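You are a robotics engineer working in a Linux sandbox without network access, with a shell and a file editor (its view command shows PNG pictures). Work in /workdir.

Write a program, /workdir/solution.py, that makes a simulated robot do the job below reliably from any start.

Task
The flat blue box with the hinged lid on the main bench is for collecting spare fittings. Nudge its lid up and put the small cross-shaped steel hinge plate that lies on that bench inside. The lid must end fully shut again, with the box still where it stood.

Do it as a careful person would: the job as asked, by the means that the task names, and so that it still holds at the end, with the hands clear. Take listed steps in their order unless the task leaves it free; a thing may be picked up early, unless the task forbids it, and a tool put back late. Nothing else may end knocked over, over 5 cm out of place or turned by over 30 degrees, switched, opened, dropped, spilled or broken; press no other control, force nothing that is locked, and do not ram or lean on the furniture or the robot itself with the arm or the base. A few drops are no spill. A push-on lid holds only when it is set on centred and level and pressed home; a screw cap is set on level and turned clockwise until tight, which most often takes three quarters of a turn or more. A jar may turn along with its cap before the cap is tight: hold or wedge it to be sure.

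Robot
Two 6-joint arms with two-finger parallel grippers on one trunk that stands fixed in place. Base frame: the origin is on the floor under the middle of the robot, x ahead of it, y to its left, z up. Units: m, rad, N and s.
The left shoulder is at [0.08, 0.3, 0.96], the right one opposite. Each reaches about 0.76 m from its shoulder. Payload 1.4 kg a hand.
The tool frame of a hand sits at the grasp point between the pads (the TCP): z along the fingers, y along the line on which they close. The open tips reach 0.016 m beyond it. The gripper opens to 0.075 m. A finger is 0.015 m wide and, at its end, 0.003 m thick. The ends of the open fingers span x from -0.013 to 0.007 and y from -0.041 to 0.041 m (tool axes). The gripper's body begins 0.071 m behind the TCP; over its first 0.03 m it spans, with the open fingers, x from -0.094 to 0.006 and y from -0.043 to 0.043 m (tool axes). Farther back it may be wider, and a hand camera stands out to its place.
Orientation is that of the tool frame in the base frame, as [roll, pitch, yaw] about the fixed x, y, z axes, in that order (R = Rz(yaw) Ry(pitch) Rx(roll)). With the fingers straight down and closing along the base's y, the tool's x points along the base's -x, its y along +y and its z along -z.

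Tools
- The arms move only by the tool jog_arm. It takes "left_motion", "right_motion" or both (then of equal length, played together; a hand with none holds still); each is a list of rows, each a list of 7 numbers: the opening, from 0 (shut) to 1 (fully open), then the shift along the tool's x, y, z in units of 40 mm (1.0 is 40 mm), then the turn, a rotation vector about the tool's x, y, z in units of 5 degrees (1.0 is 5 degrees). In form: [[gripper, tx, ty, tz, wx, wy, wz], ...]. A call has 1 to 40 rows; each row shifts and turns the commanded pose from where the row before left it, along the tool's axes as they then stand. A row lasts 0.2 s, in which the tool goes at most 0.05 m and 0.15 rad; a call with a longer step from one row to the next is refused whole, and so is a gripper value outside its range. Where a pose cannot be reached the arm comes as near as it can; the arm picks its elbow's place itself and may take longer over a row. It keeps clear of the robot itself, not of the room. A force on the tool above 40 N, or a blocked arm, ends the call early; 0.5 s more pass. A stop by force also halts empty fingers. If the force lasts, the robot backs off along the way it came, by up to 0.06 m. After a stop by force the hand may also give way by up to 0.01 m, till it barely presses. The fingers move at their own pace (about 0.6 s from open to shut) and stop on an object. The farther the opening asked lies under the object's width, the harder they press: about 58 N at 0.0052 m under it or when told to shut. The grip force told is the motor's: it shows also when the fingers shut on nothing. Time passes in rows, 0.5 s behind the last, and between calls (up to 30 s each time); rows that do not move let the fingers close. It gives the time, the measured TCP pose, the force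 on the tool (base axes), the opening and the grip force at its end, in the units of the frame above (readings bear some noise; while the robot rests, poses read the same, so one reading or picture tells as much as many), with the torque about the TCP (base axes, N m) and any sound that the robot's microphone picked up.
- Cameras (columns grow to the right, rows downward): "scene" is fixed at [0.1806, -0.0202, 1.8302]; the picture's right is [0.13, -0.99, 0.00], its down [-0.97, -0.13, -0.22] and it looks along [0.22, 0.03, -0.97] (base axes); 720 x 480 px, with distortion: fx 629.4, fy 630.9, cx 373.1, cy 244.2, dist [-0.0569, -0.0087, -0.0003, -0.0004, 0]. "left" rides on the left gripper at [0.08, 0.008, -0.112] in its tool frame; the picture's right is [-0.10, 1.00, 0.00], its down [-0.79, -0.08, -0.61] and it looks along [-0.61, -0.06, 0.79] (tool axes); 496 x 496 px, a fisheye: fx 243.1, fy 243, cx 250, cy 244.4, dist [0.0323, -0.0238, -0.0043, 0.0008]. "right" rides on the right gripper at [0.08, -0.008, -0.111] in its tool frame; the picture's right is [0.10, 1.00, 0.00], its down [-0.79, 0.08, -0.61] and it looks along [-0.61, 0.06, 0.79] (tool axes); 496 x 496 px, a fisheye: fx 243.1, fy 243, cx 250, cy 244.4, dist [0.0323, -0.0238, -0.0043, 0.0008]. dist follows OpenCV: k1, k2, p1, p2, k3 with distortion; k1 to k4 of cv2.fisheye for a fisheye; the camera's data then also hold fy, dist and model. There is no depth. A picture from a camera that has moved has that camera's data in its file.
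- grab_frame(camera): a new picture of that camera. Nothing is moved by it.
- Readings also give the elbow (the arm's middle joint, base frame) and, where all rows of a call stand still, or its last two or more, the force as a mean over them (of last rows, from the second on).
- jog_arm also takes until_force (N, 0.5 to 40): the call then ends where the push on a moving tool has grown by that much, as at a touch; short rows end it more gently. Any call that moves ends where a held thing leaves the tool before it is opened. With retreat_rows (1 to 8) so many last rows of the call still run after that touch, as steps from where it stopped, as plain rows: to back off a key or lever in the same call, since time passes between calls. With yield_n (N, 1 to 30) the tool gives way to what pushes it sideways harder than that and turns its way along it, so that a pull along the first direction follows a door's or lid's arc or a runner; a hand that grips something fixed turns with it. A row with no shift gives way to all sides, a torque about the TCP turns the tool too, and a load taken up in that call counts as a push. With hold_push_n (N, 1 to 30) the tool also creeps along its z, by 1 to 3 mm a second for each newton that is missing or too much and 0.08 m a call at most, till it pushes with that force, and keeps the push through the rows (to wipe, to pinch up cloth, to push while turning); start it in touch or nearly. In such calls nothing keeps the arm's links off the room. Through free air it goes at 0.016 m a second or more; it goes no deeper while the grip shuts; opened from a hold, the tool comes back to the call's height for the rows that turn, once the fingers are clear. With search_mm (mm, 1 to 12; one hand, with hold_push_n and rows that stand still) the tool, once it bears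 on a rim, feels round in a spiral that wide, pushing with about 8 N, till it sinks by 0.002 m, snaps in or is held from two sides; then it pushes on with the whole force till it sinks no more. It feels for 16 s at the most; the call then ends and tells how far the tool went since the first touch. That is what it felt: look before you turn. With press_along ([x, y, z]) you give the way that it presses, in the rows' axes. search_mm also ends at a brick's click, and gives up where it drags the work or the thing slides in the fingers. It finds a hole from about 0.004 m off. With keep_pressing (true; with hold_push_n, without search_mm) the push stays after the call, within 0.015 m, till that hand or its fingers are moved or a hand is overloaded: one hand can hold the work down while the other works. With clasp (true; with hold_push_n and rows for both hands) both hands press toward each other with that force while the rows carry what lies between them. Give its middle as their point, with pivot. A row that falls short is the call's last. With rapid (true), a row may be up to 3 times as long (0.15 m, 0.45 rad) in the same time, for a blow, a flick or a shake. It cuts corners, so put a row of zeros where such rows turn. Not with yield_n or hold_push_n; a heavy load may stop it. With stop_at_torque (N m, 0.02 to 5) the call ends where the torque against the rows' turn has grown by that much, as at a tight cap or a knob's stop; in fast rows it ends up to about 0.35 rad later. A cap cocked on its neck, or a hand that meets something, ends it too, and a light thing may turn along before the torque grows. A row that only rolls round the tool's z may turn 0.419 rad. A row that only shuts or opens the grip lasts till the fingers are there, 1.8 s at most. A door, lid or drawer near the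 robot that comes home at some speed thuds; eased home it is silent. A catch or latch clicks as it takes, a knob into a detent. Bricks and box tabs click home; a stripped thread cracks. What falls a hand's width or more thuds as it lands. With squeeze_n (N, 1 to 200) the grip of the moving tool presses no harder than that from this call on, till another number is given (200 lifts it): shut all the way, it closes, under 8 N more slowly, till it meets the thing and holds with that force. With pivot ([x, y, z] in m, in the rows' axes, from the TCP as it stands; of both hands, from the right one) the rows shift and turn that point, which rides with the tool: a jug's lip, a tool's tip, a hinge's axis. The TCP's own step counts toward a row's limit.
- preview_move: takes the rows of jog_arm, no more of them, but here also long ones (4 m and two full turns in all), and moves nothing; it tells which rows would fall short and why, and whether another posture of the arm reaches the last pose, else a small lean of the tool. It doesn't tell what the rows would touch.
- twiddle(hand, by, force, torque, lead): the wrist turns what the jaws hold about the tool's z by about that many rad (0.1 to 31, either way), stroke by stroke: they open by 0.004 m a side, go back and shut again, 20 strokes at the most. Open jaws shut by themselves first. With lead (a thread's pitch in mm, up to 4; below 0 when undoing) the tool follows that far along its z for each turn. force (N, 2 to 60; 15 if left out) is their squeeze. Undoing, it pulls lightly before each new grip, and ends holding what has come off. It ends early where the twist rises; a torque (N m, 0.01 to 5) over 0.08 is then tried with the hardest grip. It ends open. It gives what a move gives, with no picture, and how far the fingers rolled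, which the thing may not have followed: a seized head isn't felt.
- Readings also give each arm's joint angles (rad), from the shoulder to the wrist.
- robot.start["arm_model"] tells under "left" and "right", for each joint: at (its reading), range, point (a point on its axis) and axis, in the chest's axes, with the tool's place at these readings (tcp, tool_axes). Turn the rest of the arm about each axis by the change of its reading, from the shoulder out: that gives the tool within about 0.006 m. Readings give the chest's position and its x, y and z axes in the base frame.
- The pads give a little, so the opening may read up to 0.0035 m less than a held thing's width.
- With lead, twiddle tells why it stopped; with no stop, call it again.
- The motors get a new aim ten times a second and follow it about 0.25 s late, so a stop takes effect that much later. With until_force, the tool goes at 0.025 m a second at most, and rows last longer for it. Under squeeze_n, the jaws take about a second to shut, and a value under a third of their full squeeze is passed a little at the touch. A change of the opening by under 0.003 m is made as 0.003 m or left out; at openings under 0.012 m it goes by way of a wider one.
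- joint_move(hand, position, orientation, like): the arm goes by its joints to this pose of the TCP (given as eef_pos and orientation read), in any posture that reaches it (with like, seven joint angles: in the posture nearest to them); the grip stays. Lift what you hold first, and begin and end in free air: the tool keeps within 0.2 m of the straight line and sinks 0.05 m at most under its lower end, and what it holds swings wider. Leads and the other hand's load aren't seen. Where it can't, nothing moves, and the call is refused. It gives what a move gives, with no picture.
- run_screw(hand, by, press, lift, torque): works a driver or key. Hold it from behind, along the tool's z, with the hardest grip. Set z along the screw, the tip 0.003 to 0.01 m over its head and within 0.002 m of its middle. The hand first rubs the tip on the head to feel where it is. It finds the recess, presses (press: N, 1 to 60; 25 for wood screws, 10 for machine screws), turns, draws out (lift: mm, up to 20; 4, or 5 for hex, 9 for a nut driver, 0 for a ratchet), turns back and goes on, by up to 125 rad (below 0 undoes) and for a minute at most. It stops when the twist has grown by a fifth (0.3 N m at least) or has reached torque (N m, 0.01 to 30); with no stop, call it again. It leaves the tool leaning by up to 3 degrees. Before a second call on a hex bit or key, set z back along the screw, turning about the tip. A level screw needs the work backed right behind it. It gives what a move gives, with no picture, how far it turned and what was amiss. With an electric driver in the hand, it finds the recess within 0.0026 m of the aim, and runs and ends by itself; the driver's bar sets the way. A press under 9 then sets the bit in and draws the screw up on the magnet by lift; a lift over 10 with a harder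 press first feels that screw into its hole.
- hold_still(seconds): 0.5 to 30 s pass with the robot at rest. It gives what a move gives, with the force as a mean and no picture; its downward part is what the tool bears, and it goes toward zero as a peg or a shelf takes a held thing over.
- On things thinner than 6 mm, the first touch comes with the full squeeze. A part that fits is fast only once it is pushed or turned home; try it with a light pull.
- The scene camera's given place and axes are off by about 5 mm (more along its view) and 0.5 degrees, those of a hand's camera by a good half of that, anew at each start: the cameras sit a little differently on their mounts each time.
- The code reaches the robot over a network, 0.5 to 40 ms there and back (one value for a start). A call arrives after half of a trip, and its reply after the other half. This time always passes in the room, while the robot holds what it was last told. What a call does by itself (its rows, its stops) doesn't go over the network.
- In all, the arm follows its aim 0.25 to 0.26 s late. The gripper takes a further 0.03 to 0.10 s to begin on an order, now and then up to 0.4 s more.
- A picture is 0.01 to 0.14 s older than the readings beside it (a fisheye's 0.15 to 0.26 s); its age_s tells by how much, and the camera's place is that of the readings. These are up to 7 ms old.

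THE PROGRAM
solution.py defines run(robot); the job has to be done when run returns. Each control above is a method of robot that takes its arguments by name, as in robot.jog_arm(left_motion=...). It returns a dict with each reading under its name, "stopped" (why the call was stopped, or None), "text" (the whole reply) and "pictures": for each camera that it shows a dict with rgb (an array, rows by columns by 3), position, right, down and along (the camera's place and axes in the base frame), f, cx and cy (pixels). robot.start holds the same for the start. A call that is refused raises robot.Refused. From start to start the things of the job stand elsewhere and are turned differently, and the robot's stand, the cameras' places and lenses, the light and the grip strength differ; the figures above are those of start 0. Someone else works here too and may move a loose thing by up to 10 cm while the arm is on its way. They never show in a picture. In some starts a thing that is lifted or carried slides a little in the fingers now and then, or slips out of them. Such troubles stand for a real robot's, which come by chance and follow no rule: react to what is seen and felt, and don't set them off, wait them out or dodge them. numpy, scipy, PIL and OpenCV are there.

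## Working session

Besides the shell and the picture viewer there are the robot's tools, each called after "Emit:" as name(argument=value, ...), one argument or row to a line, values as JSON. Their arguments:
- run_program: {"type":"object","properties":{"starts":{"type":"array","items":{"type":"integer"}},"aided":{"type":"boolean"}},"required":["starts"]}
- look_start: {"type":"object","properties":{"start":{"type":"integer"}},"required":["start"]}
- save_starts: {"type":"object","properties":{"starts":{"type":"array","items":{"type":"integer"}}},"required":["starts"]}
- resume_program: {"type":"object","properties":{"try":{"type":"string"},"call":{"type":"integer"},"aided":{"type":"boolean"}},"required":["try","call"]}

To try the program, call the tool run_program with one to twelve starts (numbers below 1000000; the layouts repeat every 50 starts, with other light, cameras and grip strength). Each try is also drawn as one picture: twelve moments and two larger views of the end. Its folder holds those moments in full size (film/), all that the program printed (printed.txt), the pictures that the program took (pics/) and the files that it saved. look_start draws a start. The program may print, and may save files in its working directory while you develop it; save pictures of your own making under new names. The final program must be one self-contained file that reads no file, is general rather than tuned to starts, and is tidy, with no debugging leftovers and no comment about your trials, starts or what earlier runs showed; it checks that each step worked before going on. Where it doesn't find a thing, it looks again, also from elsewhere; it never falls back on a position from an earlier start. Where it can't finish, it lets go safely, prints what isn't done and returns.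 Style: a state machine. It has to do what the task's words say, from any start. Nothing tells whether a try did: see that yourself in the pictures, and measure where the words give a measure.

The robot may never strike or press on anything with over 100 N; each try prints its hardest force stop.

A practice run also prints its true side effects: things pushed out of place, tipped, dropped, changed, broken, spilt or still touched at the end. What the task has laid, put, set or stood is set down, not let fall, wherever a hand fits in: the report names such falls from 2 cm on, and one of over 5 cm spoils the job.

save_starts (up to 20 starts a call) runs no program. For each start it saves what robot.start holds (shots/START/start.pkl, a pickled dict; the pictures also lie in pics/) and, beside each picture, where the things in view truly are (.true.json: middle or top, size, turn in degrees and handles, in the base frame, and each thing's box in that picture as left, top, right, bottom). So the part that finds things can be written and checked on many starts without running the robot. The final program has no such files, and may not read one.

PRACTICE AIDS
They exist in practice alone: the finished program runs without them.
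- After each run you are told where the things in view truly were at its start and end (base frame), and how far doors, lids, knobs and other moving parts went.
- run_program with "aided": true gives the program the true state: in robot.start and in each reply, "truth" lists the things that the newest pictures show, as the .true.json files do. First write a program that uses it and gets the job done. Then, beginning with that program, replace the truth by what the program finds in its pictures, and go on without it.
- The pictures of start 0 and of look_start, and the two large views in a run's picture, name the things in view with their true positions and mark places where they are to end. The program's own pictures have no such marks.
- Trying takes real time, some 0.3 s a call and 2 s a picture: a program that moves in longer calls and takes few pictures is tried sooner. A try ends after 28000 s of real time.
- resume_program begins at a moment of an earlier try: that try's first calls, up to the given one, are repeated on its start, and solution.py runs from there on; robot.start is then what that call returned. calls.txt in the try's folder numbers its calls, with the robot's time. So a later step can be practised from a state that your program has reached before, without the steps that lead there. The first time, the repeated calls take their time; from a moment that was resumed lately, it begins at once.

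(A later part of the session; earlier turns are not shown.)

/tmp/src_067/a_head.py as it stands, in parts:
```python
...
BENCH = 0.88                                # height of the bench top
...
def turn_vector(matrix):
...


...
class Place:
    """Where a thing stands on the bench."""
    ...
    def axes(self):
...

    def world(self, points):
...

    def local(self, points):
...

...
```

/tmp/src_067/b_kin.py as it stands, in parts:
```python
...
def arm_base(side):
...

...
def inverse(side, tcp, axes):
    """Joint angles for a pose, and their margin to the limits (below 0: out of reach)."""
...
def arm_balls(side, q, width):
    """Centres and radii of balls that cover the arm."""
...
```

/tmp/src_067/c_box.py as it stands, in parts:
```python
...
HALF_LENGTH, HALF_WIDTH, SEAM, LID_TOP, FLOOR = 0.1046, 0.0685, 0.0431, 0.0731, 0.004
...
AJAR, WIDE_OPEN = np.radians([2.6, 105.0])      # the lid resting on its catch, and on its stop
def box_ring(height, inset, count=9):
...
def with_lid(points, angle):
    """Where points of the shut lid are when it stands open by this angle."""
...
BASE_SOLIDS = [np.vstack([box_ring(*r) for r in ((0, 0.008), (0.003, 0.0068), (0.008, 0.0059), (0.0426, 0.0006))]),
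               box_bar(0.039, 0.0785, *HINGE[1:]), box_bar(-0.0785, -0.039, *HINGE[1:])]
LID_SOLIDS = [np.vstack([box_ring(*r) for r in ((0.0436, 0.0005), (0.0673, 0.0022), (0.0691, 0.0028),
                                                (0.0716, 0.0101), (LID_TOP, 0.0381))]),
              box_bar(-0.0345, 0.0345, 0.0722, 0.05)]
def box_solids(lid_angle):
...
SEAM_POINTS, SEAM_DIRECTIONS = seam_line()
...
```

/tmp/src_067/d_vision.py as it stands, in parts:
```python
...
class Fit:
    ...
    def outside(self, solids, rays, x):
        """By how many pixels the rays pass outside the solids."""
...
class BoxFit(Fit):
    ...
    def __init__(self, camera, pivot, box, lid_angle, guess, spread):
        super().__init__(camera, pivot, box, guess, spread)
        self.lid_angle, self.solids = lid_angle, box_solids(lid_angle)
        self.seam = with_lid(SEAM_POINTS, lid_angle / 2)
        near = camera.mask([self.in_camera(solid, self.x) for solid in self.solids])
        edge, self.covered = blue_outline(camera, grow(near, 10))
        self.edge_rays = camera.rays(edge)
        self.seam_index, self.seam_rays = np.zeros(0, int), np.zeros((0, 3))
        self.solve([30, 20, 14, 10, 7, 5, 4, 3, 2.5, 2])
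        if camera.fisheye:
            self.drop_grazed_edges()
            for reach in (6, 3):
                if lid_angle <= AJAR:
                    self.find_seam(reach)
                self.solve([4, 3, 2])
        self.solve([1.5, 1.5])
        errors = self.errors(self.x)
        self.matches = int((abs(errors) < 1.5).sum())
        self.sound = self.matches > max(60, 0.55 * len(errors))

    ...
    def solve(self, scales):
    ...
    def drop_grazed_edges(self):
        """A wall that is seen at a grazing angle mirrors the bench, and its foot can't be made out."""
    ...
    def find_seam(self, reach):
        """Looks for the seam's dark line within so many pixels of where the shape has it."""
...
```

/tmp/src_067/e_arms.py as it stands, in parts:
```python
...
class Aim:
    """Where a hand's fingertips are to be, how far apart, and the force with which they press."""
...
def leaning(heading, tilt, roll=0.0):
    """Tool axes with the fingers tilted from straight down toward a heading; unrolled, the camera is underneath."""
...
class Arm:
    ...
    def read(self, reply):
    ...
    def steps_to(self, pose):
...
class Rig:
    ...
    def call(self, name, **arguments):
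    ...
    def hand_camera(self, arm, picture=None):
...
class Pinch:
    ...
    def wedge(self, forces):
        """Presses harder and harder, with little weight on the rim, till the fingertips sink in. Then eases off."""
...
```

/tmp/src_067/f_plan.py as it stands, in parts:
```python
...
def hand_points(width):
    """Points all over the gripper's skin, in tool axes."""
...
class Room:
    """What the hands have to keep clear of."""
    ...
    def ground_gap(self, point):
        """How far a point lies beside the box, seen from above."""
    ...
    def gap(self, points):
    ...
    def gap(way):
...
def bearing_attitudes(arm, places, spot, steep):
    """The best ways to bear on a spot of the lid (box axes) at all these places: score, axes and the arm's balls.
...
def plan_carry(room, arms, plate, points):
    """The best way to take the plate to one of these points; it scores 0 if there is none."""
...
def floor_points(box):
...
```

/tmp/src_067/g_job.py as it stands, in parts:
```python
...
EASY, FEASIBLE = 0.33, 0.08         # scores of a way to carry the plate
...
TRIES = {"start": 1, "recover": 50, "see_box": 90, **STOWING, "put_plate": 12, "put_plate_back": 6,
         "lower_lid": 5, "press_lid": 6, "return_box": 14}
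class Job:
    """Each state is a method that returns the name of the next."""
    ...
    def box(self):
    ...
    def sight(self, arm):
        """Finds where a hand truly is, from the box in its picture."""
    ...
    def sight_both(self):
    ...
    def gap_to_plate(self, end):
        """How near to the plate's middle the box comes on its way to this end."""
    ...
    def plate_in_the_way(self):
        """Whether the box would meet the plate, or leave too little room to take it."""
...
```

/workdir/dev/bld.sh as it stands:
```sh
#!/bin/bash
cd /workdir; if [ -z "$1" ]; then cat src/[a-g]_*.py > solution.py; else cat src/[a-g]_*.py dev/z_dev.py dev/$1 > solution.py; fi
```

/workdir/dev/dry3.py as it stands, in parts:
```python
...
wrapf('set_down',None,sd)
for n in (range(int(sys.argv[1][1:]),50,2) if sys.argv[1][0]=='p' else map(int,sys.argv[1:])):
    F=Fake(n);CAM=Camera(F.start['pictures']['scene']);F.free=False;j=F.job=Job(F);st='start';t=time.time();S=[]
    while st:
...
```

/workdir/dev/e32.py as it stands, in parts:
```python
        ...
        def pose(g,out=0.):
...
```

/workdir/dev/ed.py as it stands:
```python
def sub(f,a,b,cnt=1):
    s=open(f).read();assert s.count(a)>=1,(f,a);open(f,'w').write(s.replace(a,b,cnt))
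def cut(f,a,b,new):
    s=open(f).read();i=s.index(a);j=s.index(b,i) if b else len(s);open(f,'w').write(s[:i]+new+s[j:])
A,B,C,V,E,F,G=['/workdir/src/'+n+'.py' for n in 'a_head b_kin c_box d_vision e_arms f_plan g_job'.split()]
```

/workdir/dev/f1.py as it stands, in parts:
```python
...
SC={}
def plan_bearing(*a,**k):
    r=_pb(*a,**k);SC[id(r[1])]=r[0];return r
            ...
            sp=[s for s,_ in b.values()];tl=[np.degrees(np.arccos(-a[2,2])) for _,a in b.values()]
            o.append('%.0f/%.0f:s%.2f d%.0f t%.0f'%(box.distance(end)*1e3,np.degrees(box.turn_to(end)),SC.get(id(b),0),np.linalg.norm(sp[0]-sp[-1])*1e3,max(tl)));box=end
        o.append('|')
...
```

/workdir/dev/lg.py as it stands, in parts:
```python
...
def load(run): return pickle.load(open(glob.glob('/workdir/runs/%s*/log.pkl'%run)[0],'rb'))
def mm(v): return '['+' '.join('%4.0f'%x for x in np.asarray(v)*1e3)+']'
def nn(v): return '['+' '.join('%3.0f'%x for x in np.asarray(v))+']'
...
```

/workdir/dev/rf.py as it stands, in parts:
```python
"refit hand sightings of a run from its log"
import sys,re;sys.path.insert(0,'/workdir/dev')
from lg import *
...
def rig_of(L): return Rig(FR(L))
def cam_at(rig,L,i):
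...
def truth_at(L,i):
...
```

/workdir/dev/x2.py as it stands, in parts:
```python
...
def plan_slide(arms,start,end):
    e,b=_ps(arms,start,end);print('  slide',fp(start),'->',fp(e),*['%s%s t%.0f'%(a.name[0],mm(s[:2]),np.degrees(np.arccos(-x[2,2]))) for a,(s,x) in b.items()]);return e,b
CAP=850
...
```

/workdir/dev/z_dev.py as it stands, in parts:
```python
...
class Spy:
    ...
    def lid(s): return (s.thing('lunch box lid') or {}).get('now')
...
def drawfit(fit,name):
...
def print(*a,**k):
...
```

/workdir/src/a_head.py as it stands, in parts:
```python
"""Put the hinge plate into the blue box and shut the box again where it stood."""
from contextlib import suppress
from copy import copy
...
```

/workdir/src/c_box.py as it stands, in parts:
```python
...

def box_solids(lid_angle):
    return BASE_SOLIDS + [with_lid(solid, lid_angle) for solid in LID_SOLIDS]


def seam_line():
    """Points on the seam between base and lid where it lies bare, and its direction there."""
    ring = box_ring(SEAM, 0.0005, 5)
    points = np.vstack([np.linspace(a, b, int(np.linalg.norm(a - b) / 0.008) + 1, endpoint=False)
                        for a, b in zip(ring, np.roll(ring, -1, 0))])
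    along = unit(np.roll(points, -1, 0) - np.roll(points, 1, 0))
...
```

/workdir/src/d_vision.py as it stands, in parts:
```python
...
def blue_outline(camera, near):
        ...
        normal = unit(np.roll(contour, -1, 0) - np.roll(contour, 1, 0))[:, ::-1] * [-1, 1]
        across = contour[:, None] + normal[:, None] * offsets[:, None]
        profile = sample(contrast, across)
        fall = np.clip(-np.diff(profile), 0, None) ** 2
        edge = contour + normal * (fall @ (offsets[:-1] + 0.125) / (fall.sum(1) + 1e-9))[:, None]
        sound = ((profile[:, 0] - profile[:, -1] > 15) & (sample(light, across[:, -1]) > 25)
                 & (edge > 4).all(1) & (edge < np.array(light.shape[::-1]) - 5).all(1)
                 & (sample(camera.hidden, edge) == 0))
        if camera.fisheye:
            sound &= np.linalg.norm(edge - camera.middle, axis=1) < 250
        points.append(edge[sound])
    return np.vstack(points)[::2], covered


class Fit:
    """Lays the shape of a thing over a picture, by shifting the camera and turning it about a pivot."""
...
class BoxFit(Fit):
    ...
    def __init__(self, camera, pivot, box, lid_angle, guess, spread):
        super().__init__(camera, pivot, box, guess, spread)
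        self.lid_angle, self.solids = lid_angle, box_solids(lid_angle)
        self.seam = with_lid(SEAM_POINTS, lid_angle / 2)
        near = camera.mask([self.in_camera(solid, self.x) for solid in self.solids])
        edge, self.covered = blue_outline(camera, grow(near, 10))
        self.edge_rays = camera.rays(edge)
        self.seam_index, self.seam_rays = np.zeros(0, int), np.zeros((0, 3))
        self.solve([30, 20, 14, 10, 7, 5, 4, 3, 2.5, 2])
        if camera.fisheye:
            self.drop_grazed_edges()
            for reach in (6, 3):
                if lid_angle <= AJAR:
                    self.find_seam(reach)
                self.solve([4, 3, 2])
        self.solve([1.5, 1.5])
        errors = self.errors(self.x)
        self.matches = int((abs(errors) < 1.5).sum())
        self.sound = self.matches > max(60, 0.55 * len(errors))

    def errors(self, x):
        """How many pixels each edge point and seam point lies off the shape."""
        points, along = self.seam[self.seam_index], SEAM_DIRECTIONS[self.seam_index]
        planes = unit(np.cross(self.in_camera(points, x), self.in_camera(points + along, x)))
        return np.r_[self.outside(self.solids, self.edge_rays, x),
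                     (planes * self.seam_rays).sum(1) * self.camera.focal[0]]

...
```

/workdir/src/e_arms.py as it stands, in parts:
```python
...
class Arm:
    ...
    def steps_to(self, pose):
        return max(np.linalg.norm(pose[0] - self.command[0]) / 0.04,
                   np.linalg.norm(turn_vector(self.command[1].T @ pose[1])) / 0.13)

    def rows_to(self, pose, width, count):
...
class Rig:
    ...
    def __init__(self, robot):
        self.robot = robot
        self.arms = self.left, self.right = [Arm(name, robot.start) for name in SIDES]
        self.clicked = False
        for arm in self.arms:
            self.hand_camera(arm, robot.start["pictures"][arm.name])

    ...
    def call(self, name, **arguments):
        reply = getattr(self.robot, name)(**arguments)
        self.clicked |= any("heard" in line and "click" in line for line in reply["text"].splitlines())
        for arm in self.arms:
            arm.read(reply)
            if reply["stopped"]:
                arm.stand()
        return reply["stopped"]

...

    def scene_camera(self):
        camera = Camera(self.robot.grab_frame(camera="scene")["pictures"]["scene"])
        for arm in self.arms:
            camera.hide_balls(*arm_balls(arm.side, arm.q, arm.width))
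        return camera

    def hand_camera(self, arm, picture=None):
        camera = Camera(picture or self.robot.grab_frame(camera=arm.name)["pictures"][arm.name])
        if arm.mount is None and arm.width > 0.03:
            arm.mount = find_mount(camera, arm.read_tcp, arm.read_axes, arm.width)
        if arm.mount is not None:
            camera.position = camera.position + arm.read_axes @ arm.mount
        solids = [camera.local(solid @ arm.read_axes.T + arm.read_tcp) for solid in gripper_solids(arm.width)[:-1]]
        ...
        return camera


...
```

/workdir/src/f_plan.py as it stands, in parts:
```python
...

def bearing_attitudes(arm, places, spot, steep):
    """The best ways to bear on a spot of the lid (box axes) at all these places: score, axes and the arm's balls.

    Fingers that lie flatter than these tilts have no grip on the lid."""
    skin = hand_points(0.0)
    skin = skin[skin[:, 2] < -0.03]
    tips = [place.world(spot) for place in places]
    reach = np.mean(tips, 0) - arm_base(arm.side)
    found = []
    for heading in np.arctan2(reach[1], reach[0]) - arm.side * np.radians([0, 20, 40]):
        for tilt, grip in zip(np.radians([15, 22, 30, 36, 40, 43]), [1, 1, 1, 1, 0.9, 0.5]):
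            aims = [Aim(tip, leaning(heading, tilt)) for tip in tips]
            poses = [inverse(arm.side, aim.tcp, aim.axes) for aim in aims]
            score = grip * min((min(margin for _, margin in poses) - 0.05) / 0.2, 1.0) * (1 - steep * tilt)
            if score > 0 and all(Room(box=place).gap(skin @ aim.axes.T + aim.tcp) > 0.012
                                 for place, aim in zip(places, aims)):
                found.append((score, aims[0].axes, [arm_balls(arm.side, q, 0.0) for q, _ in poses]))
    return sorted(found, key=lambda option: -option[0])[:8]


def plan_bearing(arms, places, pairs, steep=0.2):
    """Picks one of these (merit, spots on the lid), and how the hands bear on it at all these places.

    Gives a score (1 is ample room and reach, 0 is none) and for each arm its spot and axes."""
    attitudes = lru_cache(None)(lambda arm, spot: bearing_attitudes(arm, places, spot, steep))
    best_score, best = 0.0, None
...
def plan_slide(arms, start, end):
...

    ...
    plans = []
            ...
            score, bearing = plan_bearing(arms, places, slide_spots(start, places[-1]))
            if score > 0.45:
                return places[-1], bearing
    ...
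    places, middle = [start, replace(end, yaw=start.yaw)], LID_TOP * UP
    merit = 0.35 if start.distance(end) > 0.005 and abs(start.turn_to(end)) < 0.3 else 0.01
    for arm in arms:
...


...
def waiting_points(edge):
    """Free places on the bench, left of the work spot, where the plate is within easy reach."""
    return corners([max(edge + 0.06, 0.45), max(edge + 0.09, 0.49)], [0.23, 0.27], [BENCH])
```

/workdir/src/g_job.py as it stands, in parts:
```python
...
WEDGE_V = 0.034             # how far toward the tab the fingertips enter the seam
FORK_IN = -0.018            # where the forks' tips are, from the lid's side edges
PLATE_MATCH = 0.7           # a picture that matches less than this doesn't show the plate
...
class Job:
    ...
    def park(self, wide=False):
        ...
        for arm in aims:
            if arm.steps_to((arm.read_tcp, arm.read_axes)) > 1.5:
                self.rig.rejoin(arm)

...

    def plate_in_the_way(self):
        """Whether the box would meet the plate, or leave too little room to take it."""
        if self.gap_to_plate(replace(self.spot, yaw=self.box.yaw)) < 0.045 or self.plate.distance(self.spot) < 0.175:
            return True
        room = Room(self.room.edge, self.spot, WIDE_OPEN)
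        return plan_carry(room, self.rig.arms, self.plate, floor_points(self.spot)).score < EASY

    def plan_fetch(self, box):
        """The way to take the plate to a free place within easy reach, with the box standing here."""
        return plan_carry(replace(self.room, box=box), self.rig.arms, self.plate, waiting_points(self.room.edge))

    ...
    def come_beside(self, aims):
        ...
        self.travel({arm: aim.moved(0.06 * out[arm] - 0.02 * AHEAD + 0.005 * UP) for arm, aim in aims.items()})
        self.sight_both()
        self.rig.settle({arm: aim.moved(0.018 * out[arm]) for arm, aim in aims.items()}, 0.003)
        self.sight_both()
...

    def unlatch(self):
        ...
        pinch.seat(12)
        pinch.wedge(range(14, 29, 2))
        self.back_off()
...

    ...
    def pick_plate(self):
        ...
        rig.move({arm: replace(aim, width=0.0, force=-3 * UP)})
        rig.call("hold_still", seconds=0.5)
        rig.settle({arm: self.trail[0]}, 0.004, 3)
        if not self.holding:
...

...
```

```bash
cd /workdir; rm -rf /tmp/src_067; cp -r src /tmp/src_067; cat > /tmp/e1.py <<'E'
import sys;sys.path.insert(0,'/workdir/dev')
from ed import *
# rest before pictures
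sub(E,"""        self.clicked = False
        for arm in self.arms:
            self.hand_camera""","""        self.clicked, self.at_rest = False, True
        for arm in self.arms:
            self.hand_camera""")
sub(E,"""        reply = getattr(self.robot, name)(**arguments)
""","""        reply = getattr(self.robot, name)(**arguments)
        self.at_rest = name == "hold_still"
""")
sub(E,"""    def scene_camera(self):""","""    def rest(self):
        \"\"\"Lets the arms stop swinging.\"\"\"
        if not self.at_rest:
            self.call("hold_still", seconds=0.7)

    def scene_camera(self):""")
sub(E,"""    def hand_camera(self, arm, picture=None):
""","""    def hand_camera(self, arm, picture=None):
        self.rest()
""")
sub(G,"""        rig.call("hold_still", seconds=0.5)
""","""        rig.rest()
""")
sub(E,"""        return max(np.linalg.norm(pose[0] - self.command[0]) / 0.04,
                   np.linalg.norm(turn_vector(self.command[1].T @ pose[1])) / 0.13)
""","""        \"\"\"How many rows lead from the command to a pose at a pace that the joints keep up with.\"\"\"
        return max(np.linalg.norm(pose[0] - self.command[0]) / 0.04,
                   np.linalg.norm(turn_vector(self.command[1].T @ pose[1])) / 0.13,
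                   abs(inverse(self.side, *pose)[0][2] - inverse(self.side, *self.command)[0][2]) / 0.105)
""")
sub(G,"""            if arm.steps_to((arm.read_tcp, arm.read_axes)) > 1.5:""","""            if arm.steps_to((arm.read_tcp, arm.read_axes)) > 2:""")
# rims
sub(C,"""def box_solids(lid_angle):
    return BASE_SOLIDS + [with_lid(solid, lid_angle) for solid in LID_SOLIDS]
""","""def box_solids(lid_angle):
    return BASE_SOLIDS + [with_lid(solid, lid_angle) for solid in LID_SOLIDS]


def open_box_outlines(lid_angle):
    \"\"\"The ways in which the open box shows: whole, or with the base or the lid blue only up to its rim.\"\"\"
    (base, *barrels, lid, tab), rim = box_solids(lid_angle), box_ring(SEAM, 0.0005)
    return [[*halves, *barrels, tab] for halves in ((base, lid), (rim, lid), (base, with_lid(rim, lid_angle)))]
""")
sub(V,"""        self.seam = with_lid(SEAM_POINTS, lid_angle / 2)
""","""        self.outlines = open_box_outlines(lid_angle) if camera.fisheye and lid_angle > AJAR else [self.solids]
        self.seam = with_lid(SEAM_POINTS, lid_angle / 2)
""")
sub(V,"""        if camera.fisheye:
            self.drop_grazed_edges()
            for reach in (6, 3):
                if lid_angle <= AJAR:
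                    self.find_seam(reach)
                self.solve([4, 3, 2])
""","""        if camera.fisheye and lid_angle <= AJAR:
            self.drop_grazed_edges()
            for reach in (6, 3):
                self.find_seam(reach)
                self.solve([4, 3, 2])
""")
sub(V,"""        return np.r_[self.outside(self.solids, self.edge_rays, x),
""","""        misses = np.array([self.outside(solids, self.edge_rays, x) for solids in self.outlines])
        return np.r_[np.choose(abs(misses).argmin(0), misses),
""")
E
python /tmp/e1.py
cat > dev/rf2.py <<'E'
"refit the open-lid sightings of runs"
import sys;sys.path.insert(0,'/workdir/dev')
from rf import *
old={};exec(''.join(open(f).read() for f in sorted(glob.glob('/tmp/src_067/[a-d]_*.py'))),old)
for d in sorted(sum([glob.glob('/workdir/runs/%s'%p) for p in sys.argv[1:]],[])):
    L=load(d[14:]);rig=rig_of(L);print(d[14:]);T=open(d+'/full.txt').read();n=0
    for m in re.finditer(r'sight (\d+) (\w+) \[(.*?)\]|TROUBLE in sight.*?#(\d+)',T):
        i=int(m.group(1) or m.group(4));b,lid=truth_at(L,i)
        if lid<90: continue
        n+=1
        if n>9: break
        arm,cam=cam_at(rig,L,i);o=[]
        for BF in (old['BoxFit'],BoxFit):
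            f=BF(cam,arm.read_tcp,b,np.radians(lid),np.zeros(6),[0.012]*3+[0.07]*3)
            o.append('%s %s %3d/%3d d%s'%(mm(f.x[:3]),nn(np.degrees(f.x[3:])*10),f.matches,len(f.edge_rays),'%.1f'%np.linalg.norm(f.doubt[:3]*1e3)))
        print(' ',i,arm.name[0],*o,sep=' | ');drawfit(f,'/tmp/rf%s_%d.png'%(d[23:],i))
E
python dev/rf2.py 067_start30 067_start322 067_start17 067_start49 067_start9 067_start0
```

```text
067_start0
  | 236 | l | [   4    6   -6] [ 14  10  35]  98/ 98 d3.8 | [   2    5   -4] [ 14  19  42] 205/227 d0.5
  | 238 | l | [   4    6   -2] [ 27  22  35] 154/154 d6.9 | [   2    5   -3] [ 23  20  40] 276/324 d0.3
  | 240 | l | [   5    7   -5] [ 18  21  37] 202/208 d2.0 | [   1    5   -4] [ 25  20  49] 344/434 d0.2
  | 242 | l | [   3    9   -6] [ 18  21  32] 149/150 d2.1 | [   0    6   -6] [ 26  12  47] 285/378 d0.2
  | 254 | l | [  10   -1   -9] [  1  51  21] 163/188 d1.4 | [  -9    2    2] [  9 -25  38] 169/301 d0.7
  | 255 | r | [  -1   -7    2] [ 24  12   0] 146/164 d1.5 | [  -3   -9    2] [ 26  -4   1] 236/289 d0.6
  | 258 | l | [   8    1   -9] [  3  52  29] 173/258 d0.9 | [   2    3   -6] [ -0  30  38] 297/345 d0.3
  | 259 | r | [  -1   -8    1] [ 22  10   1] 181/244 d0.9 | [   2   -4    0] [ 14  21   4] 282/330 d0.2
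067_start17
  | 188 | l | [  -2   -2    0] [-18 -21   6]  90/109 d2.1 | [  -1   -2   -0] [-19 -22   4] 133/205 d1.2
  | 190 | l | [  -2   -3    1] [-13 -13   6]  93/109 d1.9 | [   1   -1   -2] [-25 -18  -0] 141/308 d0.5
  | 192 | l | [   0   -4    1] [-19 -16   1] 121/121 d1.8 | [  -1   -5    3] [-11  -8   8] 242/344 d0.4
  | 194 | l | [   1    0    1] [-27  -7 -14] 147/147 d2.5 | [  -2   -5    3] [-11  -9   9] 294/412 d0.3
  | 208 | l | [  -5    4    5] [ -7 -23   9] 101/131 d1.6 | [  -5    5    5] [ -9 -31   4] 183/241 d0.5
  | 209 | r | [  -4   -4    4] [  7 -23  14] 123/149 d1.4 | [  -0    3    3] [ -1   4   8] 185/263 d0.4
  | 212 | l | [  -5    2    6] [ -9 -26   8] 165/235 d1.1 | [  -7    1    8] [ -4 -34  11] 277/321 d0.8
  | 213 | r | [  -5   -4    4] [  7 -20  14] 179/247 d1.0 | [  -5   -1    4] [  1 -15  12] 282/332 d0.3
067_start30
  | 221 | l | [   3    2   -2] [-10  -8 -26] 180/182 d2.7 | [   2    4   -4] [-17 -11 -26] 261/317 d0.5
  | 224 | l | [   1   -0   -1] [ -8  -4 -30] 114/124 d2.4 | [  -4   -3    4] [  9  -6 -12] 238/335 d0.4
  | 227 | l | [  -0    3    1] [-10  -1 -31] 161/170 d1.7 | [  -3   -1    4] [  5  -0 -10] 318/408 d0.3
  | 229 | l | [  -1   -2    0] [ -2  -3 -13] 247/271 d0.7 | [  -1   -1    1] [ -5  -1 -16] 396/487 d0.2
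  | 242 | l | [  -6    4    2] [  3 -19 -12] 124/150 d1.6 | [   2   -5    2] [ 15  14 -14] 171/258 d0.6
  | 243 | r | [   7    3  -14] [-19  35  -7] 108/151 d1.5 | [  12   10  -16] [-31  68 -17] 151/260 d0.6
  | 246 | l | [  -7    4    5] [  3 -23 -15] 145/215 d1.0 | [  -5   -0    4] [  9 -12 -17] 255/301 d0.6
  | 247 | r | [   7    2  -13] [-22  25 -11] 114/215 d1.2 | [   1    1   -9] [-23  -0 -23] 221/309 d0.3
  | 251 | l | [  -7    9    2] [ 12 -25 -14] 133/155 d1.6 | [   2   -0    1] [ 24  14 -13] 169/262 d0.6
067_start322
  | 171 | l | [   4    7   -5] [  1  15 -17] 198/206 d2.2 | [  -0    5   -1] [ 13  17  -4] 263/309 d0.3
  | 175 | l | [   3    6   -4] [  3  11 -13] 143/152 d2.9 | [  -3    2    2] [ 24  12   7] 259/351 d0.3
  | 177 | l | [   1    6   -4] [  6  12  -7] 154/159 d1.6 | [  -1    4   -2] [ 16  18   7] 295/369 d0.3
  | 179 | l | [  -1    4   -4] [ 14  10   3] 233/248 d0.6 | [  -2    5   -4] [  9  12  -2] 364/449 d0.2
  | 191 | l | [   0    4   -5] [  2  20   3] 115/137 d1.5 | [   7   -6   -5] [ 14  41  -4] 195/248 d0.6
  | 192 | r | [  -5    2   -1] [-17 -39  28] 132/149 d1.4 | [  -1    9   -3] [-26  -9  21] 173/258 d0.8
  | 195 | l | [   2    3   -5] [  1  14   1] 169/236 d1.0 | [   1    0   -4] [  6  14   5] 292/330 d0.2
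  | 196 | r | [  -5    2   -1] [-18 -39  27] 164/226 d1.0 | [  -3    1   -4] [-11 -27  30] 197/312 d0.3
067_start49
  | 212 | l | [   1   20  -14] [-19  28 -39] 144/179 d4.2 | [  -2    2   -5] [  9  30 -21] 186/222 d1.6
  | 240 | l | [  -1    3   -7] [-14  20   1] 145/159 d3.2 | [  -1    3   -6] [-11  22   1] 184/219 d0.4
  | 242 | l | [  -2    6   -6] [-12  27 -19] 150/171 d1.6 | [  -2    5   -2] [  1  38 -15] 175/273 d0.6
  | 244 | l | [  -1    8   -6] [-10  32 -20] 113/135 d2.1 | [  -2    5   -5] [  0  32  -6] 164/340 d0.5
  | 246 | l | [   0    8   -6] [ -3  34 -19] 117/142 d1.5 | [   1    5   -1] [ 12  54  -7] 192/352 d0.3
  | 248 | l | [   0    8   -7] [ -4  36 -23] 141/141 d1.1 | [  -1    7   -3] [  6  52 -18] 276/370 d0.3
  | 250 | l | [   2   11   -7] [ -7  36 -31] 143/143 d2.3 | [   2    5   -1] [ 15  75   4] 222/410 d0.3
  | 266 | l | [  -0    8   -1] [-19  13 -21] 125/145 d1.5 | [   5   -0   -2] [ -8  43 -16] 163/258 d0.5
  | 267 | r | [   1   -1    4] [  4  13  -6] 143/158 d1.4 | [  -1   -3    4] [  6   0  -6] 228/279 d0.6
067_start9
  | 234 | l | [   3   -1    1] [ -2 -16  23] 144/144 d2.5 | [   5    3   -2] [-10 -19  16] 209/256 d0.6
  | 237 | l | [   4   -3    2] [ -6 -22  18] 135/135 d7.0 | [   5   -2   -0] [-14 -22  16] 236/280 d0.4
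  | 239 | l | [   5   -0    0] [-10 -16  13] 170/174 d2.7 | [   4   -0    0] [-12 -15  13] 266/339 d0.3
  | 241 | l | [   3    0    1] [-10 -15  16] 115/124 d2.3 | [  -0   -2    3] [  0 -14  29] 264/338 d0.3
  | 243 | l | [   1    0    2] [-13 -15  17] 159/163 d1.7 | [   0   -3    3] [ -6 -16  30] 337/400 d0.3
  | 253 | l | [  -2    3    3] [ -3  -4  19] 109/137 d1.6 | [  -2    5    2] [ -6 -12  14] 184/250 d0.6
  | 254 | r | [   4   -3   -3] [  2  28 -17] 125/147 d1.4 | [ -10   -1   10] [-37 -36 -31] 158/260 d0.6
  | 256 | l | [  -2    3    2] [ -5  -1  18] 179/251 d1.0 | [  -4    1    5] [  1  -8  21] 303/341 d0.4
  | 257 | r | [   4   -3   -4] [  1  26 -18] 177/246 d0.9 | [   2   -2   -2] [ -4  17 -20] 290/337 d0.3
```

```bash
cd /workdir; cp /tmp/src_067/c_box.py /tmp/src_067/d_vision.py src/; cat > /tmp/e2.py <<'E'
import sys;sys.path.insert(0,'/workdir/dev')
from ed import *
sub(V,"self.sound = self.matches > max(60, 0.55 * len(errors))","self.sound = self.matches > np.clip(0.55 * len(errors), 60, 90)")
cut(F,"def bearing_attitudes","def plan_bearing",'''def bearing_attitudes(arm, places, spot, steep):
    """The best ways to bear on a spot of the lid (box axes) at all these places: score, axes and the arm's balls.

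    Fingers that lie flatter than these tilts have no grip on the lid. A hand that is rolled aside reaches farther."""
    skin = hand_points(0.0)
    skin = skin[skin[:, 2] < -0.03]
    tips = [place.world(spot) for place in places]
    reach = np.mean(tips, 0) - arm_base(arm.side)
    chosen = []
    for roll in np.radians([0, 95, -95]):
        found = []
        for heading in np.arctan2(reach[1], reach[0]) - arm.side * np.radians([0, 20, 40]):
            for tilt, grip in zip(np.radians([15, 22, 30, 35, 39]), [1, 1, 1, 1, 0.8]):
                aims = [Aim(tip, leaning(heading, tilt, roll)) for tip in tips]
                poses = [inverse(arm.side, aim.tcp, aim.axes) for aim in aims]
                ease = min((min(margin for _, margin in poses) - 0.08) / 0.27, 1.0)
                score = grip * ease * (1 - steep * tilt) * (1 - 0.1 * abs(roll))
                if score > 0 and all(Room(box=place).gap(skin @ aim.axes.T + aim.tcp) > 0.012
                                     for place, aim in zip(places, aims)):
                    found.append((score, aims[0].axes, [arm_balls(arm.side, q, 0.0) for q, _ in poses]))
        chosen += sorted(found, key=lambda option: -option[0])[:5]
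    return sorted(chosen, key=lambda option: -option[0])


''')
E
python /tmp/e2.py; python - <<'E'
s=open('/workdir/dev/f1.py').read()
s=s.replace("d%.0f t%.0f'%(","d%.0f t%.0f%s'%(").replace("max(tl)));box=end","max(tl),''.join('0' if abs(a[2,1])<.05 else '+' if a[2,1]>0 else '-' for _,a in b.values())));box=end")
open('/workdir/dev/f1.py','w').write(s)
E
(python dev/f1.py 15 26 30 34 > /tmp/o1 &  python dev/f1.py 39 49 45 33 > /tmp/o2; wait); cat /tmp/o1 /tmp/o2
```

```text
15 239/0:s0.36 d160 t39-0 0/28:s0.88 d160 t3500 | 0/-28:s0.88 d160 t3500 167/0:s0.74 d162 t35-0 50/0:s0.54 d160 t39-0 22/0:s0.74 d0 t220 | cpu6
26 128/0:s0.44 d149 t39-0 0/-48:s0.67 d149 t35-+ 0/-48:s0.59 d149 t39-0 0/-48:s0.89 d162 t3500 | 0/48:s0.89 d162 t3500 0/48:s0.59 d149 t39-0 0/48:s0.67 d149 t35-+ 90/0:s0.73 d160 t35-0 38/0:s0.43 d149 t39-+ | cpu6
30 262/0:s0.37 d160 t39-0 0/-34:s0.84 d160 t3500 0/-34:s0.89 d162 t3500 | 0/34:s0.89 d162 t3500 0/34:s0.84 d160 t3500 184/0:s0.75 d160 t35-0 55/0:s0.56 d160 t39-0 24/0:s0.00 d0 t220 | cpu7
34 151/-5:s0.55 d160 t39++ | 151/5:s0.55 d160 t39++ | cpu1
39 145/0:s0.58 d160 t39-0 0/25:s0.89 d162 t3500 | 0/-25:s0.89 d162 t3500 145/0:s0.58 d160 t39-0 | cpu2
49 179/0:s0.53 d160 t39++ 0/36:s0.87 d162 t3500 0/36:s0.89 d162 t3500 | 0/-36:s0.89 d162 t3500 0/-36:s0.87 d162 t3500 179/0:s0.53 d160 t39++ | cpu3
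45 209/0:s0.73 d160 t35-0 0/43:s0.79 d160 t350+ 0/43:s0.89 d162 t3500 | 0/-43:s0.89 d162 t3500 0/-43:s0.79 d160 t350+ 209/0:s0.73 d160 t35-0 | cpu3
33 125/10:s0.56 d160 t39-- | 125/-10:s0.56 d151 t35++ | cpu0
```

```bash
cd /workdir; grep -n -B14 -A6 '^!!' runs/067_start372/full.txt | cut -c1-150; python dev/lg.py 067_start372 243 252 | cut -c1-150; for d in runs/067_start*; do grep -B1 "heard: click" $d/full.txt | head -1 >/dev/null; grep -A1 "heard: click" $d/full.txt | tail -1| cut -c1-120; done; python - <<'E'
import json,numpy as np
L=json.load(open('/workdir/dev/lay.json'))
P=np.array([l['plate'][:2]+[l['edge']] for l in L]);print((P[np.argsort(P[:,1])]*1e3).round().astype(int).tolist())
E
```

```text
134-     229 (521 11 -269.4) 29.1 | [86 7 77] p[1 3 -0] w75 | [-86 7 78] p[-0 5 0] w75
135-     230 (521 11 -269.4) 23.6 | [87 12 69] p[0 5 0] w75 | [-86 13 70] p[0 7 0] w75
136-     231 (521 11 -269.4) 19.7 | [91 15 61] p[-0 5 -0] w75 | [-88 16 65] p[-1 3 -1] w75
137-     232 (521 11 -269.4) 18.4 | [-90 16 63] p[0 -0 -1] w75
138-     233 (521 10 -269.4) 15.0 | [97 16 58] p[1 3 0] w75 | [-96 16 59] p[-0 5 -1] w75
139-     234 (521 10 -269.4) 14.5 | [-97 16 58] p[-1 3 -2] w75
140-     235 (521 10 -269.4) 9.4 | [102 18 52] p[-1 4 -1] w75 | [-102 16 53] p[-1 2 -1] w75
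141-     236 (521 10 -269.4) 9.3 | [-102 18 50] p[-1 -3 1] w75
142-lower_lid -> see_box #239 t267 true (521 11 -269.4) lid 2.6 tilt 0 plate [0.509, 0.041, 0.888] t0
143-see_box -> press_lid seen (511 13 91.1) lid 0 votes 155 #241 t271  plate [0.509, 0.041, 0.888] t0
144-  sight 243 left [-13 10 -5] [1.2 1.  1.7] m115/96+22
145-  sight 244 right [-7 2 0] [-2.  -3.3  3.9] m133/105+30
146-     247 (521 11 -269.4) 1.9 | [75 41 78] p[-1 -3 -5] w0 | [-75 39 80] p[-1 4 -11] w0
147-     248 (521 11 -269.4) 1.8 | [75 41 78] p[-1 -0 -8] w0 | [-75 39 79] p[0 0 -10] w0
148:!! 249 stopped in row 3 (right hand): the force on the tool passed its limit at 40 N (the readings are from []
149-    249 heard: click
150-     249 (521 9 -268.9) -0.0 | [74 40 77] p[-0 1 -0] w0 | [-74 38 78] p[-2 4 -2] w0
151-  sight 255 right [-10 2 6] [-2.8 -2.   1.5] m172/149+26
152-  gap 1.2 -0.0
153-press_lid -> see_box #255 t295 true (521 9 -268.9) lid -0.0 tilt 0
154-see_box -> return_box seen (512 11 91.7) lid 0 votes 191 #257 t300 
243 grab left
244 grab right
245 jog_ |*[ 487   80  104] t32 F[  3  -1  -0] |*[ 484  -68   88] t36 F[  2   2   0] 3 (521 11 90.6) 2.6 None 
246 jog_ |*[ 485   77   95] t32 F[ -1  -1  -3] |*[ 481  -64   87] t35 F[  8   4   3] 1 (521 11 90.6) 2.6 None 
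247 jog_ |*[ 482   77   83] t31 F[  3  -1  -5] |*[ 481  -65   80] t35 F[ -4  -1 -11] 3 (521 11 90.6) 1.9 None 
248 jog_ |*[ 482   77   82] t31 F[  0  -1  -8] |*[ 481  -65   79] t35 F[ -0  -0 -10] 3 (521 11 90.6) 1.8 None 
249 jog_ |*[ 483   76   81] t32 F[ -1  -0  -0] |*[ 482  -64   78] t36 F[ -4  -2  -2] 3 (521 9 91.1) -0.0 None STOP
250 jog_ |*[ 482   76   80] t32 F[ -6   1  -6] |*[ 481  -65   77] t35 F[  4   2   1] 3 (521 9 91.1) -0.0 None 
251 jog_ |*[ 473   84  119] t31 F[  5  -1   2] |*[ 470  -74  101] t33 F[  1  -0   2] 4 (521 9 91.1) -0.0 None 
     292 (488 23 85.4) -0.0 | [75 44 75] p[1 1 -9] w0 | [-76 40 77] p[1 -1 -5] w0
     267 (477 -10 89.4) -0.0 | [76 39 79] p[1 1 -3] w0 | [-75 40 77] p[0 0 -7] w0
     244 (479 -1 87.7) -0.0 | [76 41 78] p[-4 -6 -3] w0 | [-78 42 76] p[1 -1 -8] w0
     275 (521 -7 87.7) -0.0 | [77 38 76] p[-1 -1 -5] w0 | [-78 40 76] p[0 1 -6] w0
     236 (525 3 -268.9) -0.0 | [80 45 73] p[-3 -5 -7] w0 | [-75 39 74] p[1 -1 -13] w0
     249 (521 9 -268.9) -0.0 | [74 40 77] p[-0 1 -0] w0 | [-74 38 78] p[-2 4 -2] w0
     368 (497 39 -270.0) -0.0 | [80 21 76] p[-2 -7 -6] w0 | [-81 -16 71] p[-2 3 -11] w0
     309 (491 -6 88.3) -0.0 | [76 42 75] p[-2 -4 -6] w0 | [-76 41 75] p[1 1 -10] w0
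     285 (511 3 -268.3) -0.0 | [77 40 77] p[2 2 -10] w0 | [-77 40 76] p[-0 3 -10] w0
[[474, -80, 352], [591, -7, 412], [637, 11, 451], [545, 22, 400], [532, 26, 352], [481, 31, 400], [502, 56, 346], [419, 68, 400], [504, 70, 409], [447, 70, 346], [512, 73, 448], [662, 85, 400], [443, 96, 394], [631, 97, 388], [534, 107, 394], [472, 109, 352], [440, 119, 394], [507, 120, 349], [520, 132, 385], [568, 132, 397], [424, 138, 352], [506, 138, 394], [504, 151, 457], [594, 160, 454], [436, 164, 403], [598, 165, 454], [537, 166, 346], [432, 174, 355], [466, 178, 352], [645, 182, 400], [478, 190, 442], [567, 191, 457], [537, 193, 358], [506, 206, 394], [485, 206, 457], [491, 208, 394], [430, 224, 397], [554, 226, 406], [534, 243, 364], [587, 249, 412], [633, 252, 394], [436, 270, 355], [505, 274, 355], [551, 277, 469], [598, 279, 358], [466, 292, 406], [627, 294, 406], [597, 305, 451], [462, 393, 346], [601, 394, 451]]
```

```bash
cd /workdir; cat > /tmp/e3.py <<'E'
import sys;sys.path.insert(0,'/workdir/dev')
from ed import *
sub(F,"if score > 0.45:","if score > 0.3:")
sub(F,"[0.23, 0.27], [BENCH])","[0.31, 0.34], [BENCH])")
sub(F,"merit = 0.35 if","merit = 0.25 if")
cut(G,"    def plate_in_the_way","    def plan_fetch",'''    def plate_in_the_way(self):
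        """Whether the box or a hand's heel would meet the plate, or too little room would be left to take it."""
        u, v, _ = self.spot.local(self.plate.centre)
        if (self.gap_to_plate(replace(self.spot, yaw=self.box.yaw)) < 0.045 or np.hypot(u, v) < 0.175
                or np.hypot(abs(u) - HEEL[0], v - HEEL[1]) < 0.065):
            return True
        room = Room(self.room.edge, self.spot, WIDE_OPEN)
        return plan_carry(room, self.rig.arms, self.plate, floor_points(self.spot)).score < EASY

''')
sub(G,"FORK_IN = ","HEEL = (0.225, 0.035)       # where (box axes) a hand that works at the seam comes nearly down to the bench\nFORK_IN = ")
sub(G,"""        self.sight_both()
        self.way_out = {arm: 0.045 * out[arm] for arm in aims}""","""        with suppress(Trouble) if self.lid_up else nullcontext():
            self.sight_both()
        self.way_out = {arm: 0.045 * out[arm] for arm in aims}""")
sub(A,"from contextlib import suppress","from contextlib import nullcontext, suppress")
sub(G,"pinch.wedge(range(14, 29, 2))","""pinch.wedge(range(14, 29 if self.tries["unlatch"] == TRIES["unlatch"] - 1 else 35, 2))""")
s=open('/workdir/dev/dry3.py').read()
s=s.replace("j=F.job=Job(F);st","Rig.rest=lambda r:None;j=F.job=Job(F);pert(F,n);st").replace("for n in (range","""def pert(F,n):
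    if not os.environ.get('PERT'): return
    g=np.random.default_rng(n+100*int(os.environ['PERT']))
    while 1:
        a,r=g.uniform(0,6.283),g.uniform(.05,.1);p=Place(F.plate.x+r*np.cos(a),F.plate.y+r*np.sin(a),g.uniform(-3,3))
        if F.edge+.04<p.x<min(F.edge+.27,.67) and Room(box=F.box).ground_gap(p.centre)>.045: F.plate=p;print('  plate (%.0f %.0f)'%(p.x*1e3,p.y*1e3),end=' ');return
for n in (range""")
open('/workdir/dev/dry3.py','w').write(s)
E
python /tmp/e3.py; time (python dev/dry3.py p0 > /tmp/o1 2>&1 &  python dev/dry3.py p1 > /tmp/o2 2>&1; wait); sort -n /tmp/o1 /tmp/o2 | cut -c1-120
```

```text
0 PpbbbbURPpLSrrrr [] calls 202 t 336 armgap 0.049 room 0.014 see_box cpu 16.7
1 PpbbURPpLSrr [] calls 162 t 257 armgap 0.058 room 0.014 see_box cpu 11.3
2 APpbbbbURPpLSrrrr [] calls 210 t 349 armgap 0.040 room 0.014 see_box cpu 19.1
3 PpbbbURPpLSrrr [] calls 172 t 282 armgap 0.048 room 0.014 see_box cpu 16.0
4 PpbbbURPpLSrrr [] calls 172 t 282 armgap 0.057 room 0.014 see_box cpu 12.9
5 bbbURPpLSrrr [] calls 155 t 266 armgap 0.047 room 0.014 see_box cpu 12.8
6 bbbbURPpLSrrrr [] calls 175 t 299 armgap 0.044 room 0.014 see_box cpu 17.4
7 bbURPpLSrr [] calls 135 t 219 armgap 0.052 room 0.014 see_box cpu 8.4
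8 PpbbbURPpLSrrr [] calls 178 t 290 armgap 0.045 room 0.014 see_box cpu 14.9
9 PpbbbbURPpLSrrrr [] calls 198 t 343 armgap 0.016 room 0.012 see_box cpu 13.8
10 bbbURPpLSrrr [] calls 159 t 270 armgap 0.014 room 0.009 see_box cpu 11.5
11 PpbbURPpLSrr [] calls 156 t 252 armgap 0.060 room 0.014 see_box cpu 10.9
12 PpbbURPpLSrr [] calls 168 t 264 armgap 0.066 room 0.014 see_box cpu 12.0
13 PpbbURPpLSrr [] calls 158 t 249 armgap 0.059 room 0.014 see_box cpu 10.4
14 PpbbbbURPpLSrrrr [] calls 202 t 338 armgap 0.031 room 0.013 see_box cpu 14.2
15 PpbbURPpLSrr [] calls 164 t 259 armgap 0.069 room 0.012 see_box cpu 10.4
16 PpbbURPpLSrr [] calls 156 t 249 armgap 0.051 room 0.014 see_box cpu 9.0
17 APpbURPpLSr [] calls 148 t 232 armgap 0.059 room 0.014 see_box cpu 12.0
18 PpbbURPpLSrr [] calls 158 t 250 armgap 0.058 room 0.014 see_box cpu 9.4
19 PpbbbURPpLSrrr [] calls 182 t 298 armgap 0.049 room 0.014 see_box cpu 12.5
20 bbbbURPpLSrrrr [] calls 173 t 292 armgap 0.050 room 0.014 see_box cpu 13.7
21 PpbbbURPpLSrrr [] calls 172 t 287 armgap 0.059 room 0.014 see_box cpu 12.3
22 PpbURPpLSr [] calls 136 t 212 armgap 0.051 room 0.014 see_box cpu 8.3
23 bbbbURPpLSrrrr [] calls 179 t 303 armgap 0.033 room 0.014 see_box cpu 13.4
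24 bURPpLSr [] calls 119 t 186 armgap 0.060 room 0.014 see_box cpu 7.2
25 PpbbbbURPpLSrrrr [] calls 202 t 337 armgap 0.045 room 0.014 see_box cpu 14.0
26 PpbbbbURPpLSrrrr [] calls 196 t 323 armgap 0.047 room 0.015 see_box cpu 12.7
27 PpbbbURPpLSrrr [] calls 176 t 291 armgap 0.029 room 0.014 see_box cpu 13.5
28 PpbbURPpLSrr [] calls 162 t 253 armgap 0.059 room 0.014 see_box cpu 9.3
29 PpbbURPpLSrr [] calls 162 t 249 armgap 0.059 room 0.014 see_box cpu 9.4
30 PpbbbURPpLSrrr [] calls 184 t 304 armgap 0.052 room 0.011 see_box cpu 14.0
31 PpbbbURPpLSrrr [] calls 174 t 298 armgap 0.017 room 0.011 see_box cpu 12.3
32 PpbbURPpLSrr [] calls 154 t 241 armgap 0.057 room 0.014 see_box cpu 11.5
33 bURPpLSr [] calls 121 t 200 armgap 0.043 room 0.010 see_box cpu 5.6
34 PpbURPpLSr [] calls 142 t 227 armgap 0.052 room 0.010 see_box cpu 6.5
35 bbURPpLSrr [] calls 131 t 215 armgap 0.051 room 0.014 see_box cpu 8.6
36 PpbURPpLSr [] calls 138 t 209 armgap 0.061 room 0.016 see_box cpu 8.4
37 PpbbbURPpLSrrr [] calls 180 t 298 armgap 0.040 room 0.013 see_box cpu 12.3
38 bbbURPpLSrrr [] calls 155 t 255 armgap 0.044 room 0.015 see_box cpu 11.5
39 bbURPpLSrr [] calls 139 t 227 armgap 0.050 room 0.014 see_box cpu 8.5
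40 bbURPpLSrrr [] calls 145 t 238 armgap 0.034 room 0.014 see_box cpu 10.7
41 PpbbURPpLSrr [] calls 158 t 248 armgap 0.054 room 0.014 see_box cpu 9.4
42 PpbbbbURPpLSrrrr [] calls 202 t 335 armgap 0.045 room 0.014 see_box cpu 16.0
43 PpbbURPpLSrr [] calls 162 t 255 armgap 0.069 room 0.014 see_box cpu 10.3
44 bbbbURPpLSrrrr [] calls 169 t 293 armgap 0.057 room 0.014 see_box cpu 12.8
45 PpbbbURPpLSrrr [] calls 182 t 301 armgap 0.063 room 0.014 see_box cpu 11.5
46 PpbbbbURPpLSrrrr [] calls 190 t 319 armgap 0.056 room 0.014 see_box cpu 14.3
47 bbURPpLSrr [] calls 133 t 215 armgap 0.058 room 0.014 see_box cpu 8.1
48 PpbbbURPpLSrrr [] calls 176 t 290 armgap 0.052 room 0.014 see_box cpu 12.2
49 PpbbbURPpLSrrr [] calls 180 t 304 armgap 0.008 room 0.009 see_box cpu 11.2
real	5m7.077s
user	9m29.434s
sys	0m0.263s
```

```bash
cd /workdir; sed -i "s/'%s%s t%.0f'%(a.name\[0\],mm(s\[:2\]),np.degrees(np.arccos(-x\[2,2\])))/'%s%s t%.0f%s'%(a.name[0],mm(s[:2]),np.degrees(np.arccos(-x[2,2])),'' if abs(x[2,1])<.05 else '+' if x[2,1]>0 else '-')/" dev/x2.py; grep -n "slide" dev/x2.py | cut -c1-250; dev/bld.sh x2.py; python -c "import ast;ast.parse(open('solution.py').read())"
```

```text
25:_ps=plan_slide
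26:def plan_slide(arms,start,end):
27:    e,b=_ps(arms,start,end);print('  slide',fp(start),'->',fp(e),*['%s%s t%.0f%s'%(a.name[0],mm(s[:2]),np.degrees(np.arccos(-x[2,2])),'' if abs(x[2,1])<.05 else '+' if x[2,1]>0 else '-') for a,(s,x) in b.items()]);return e,b
```

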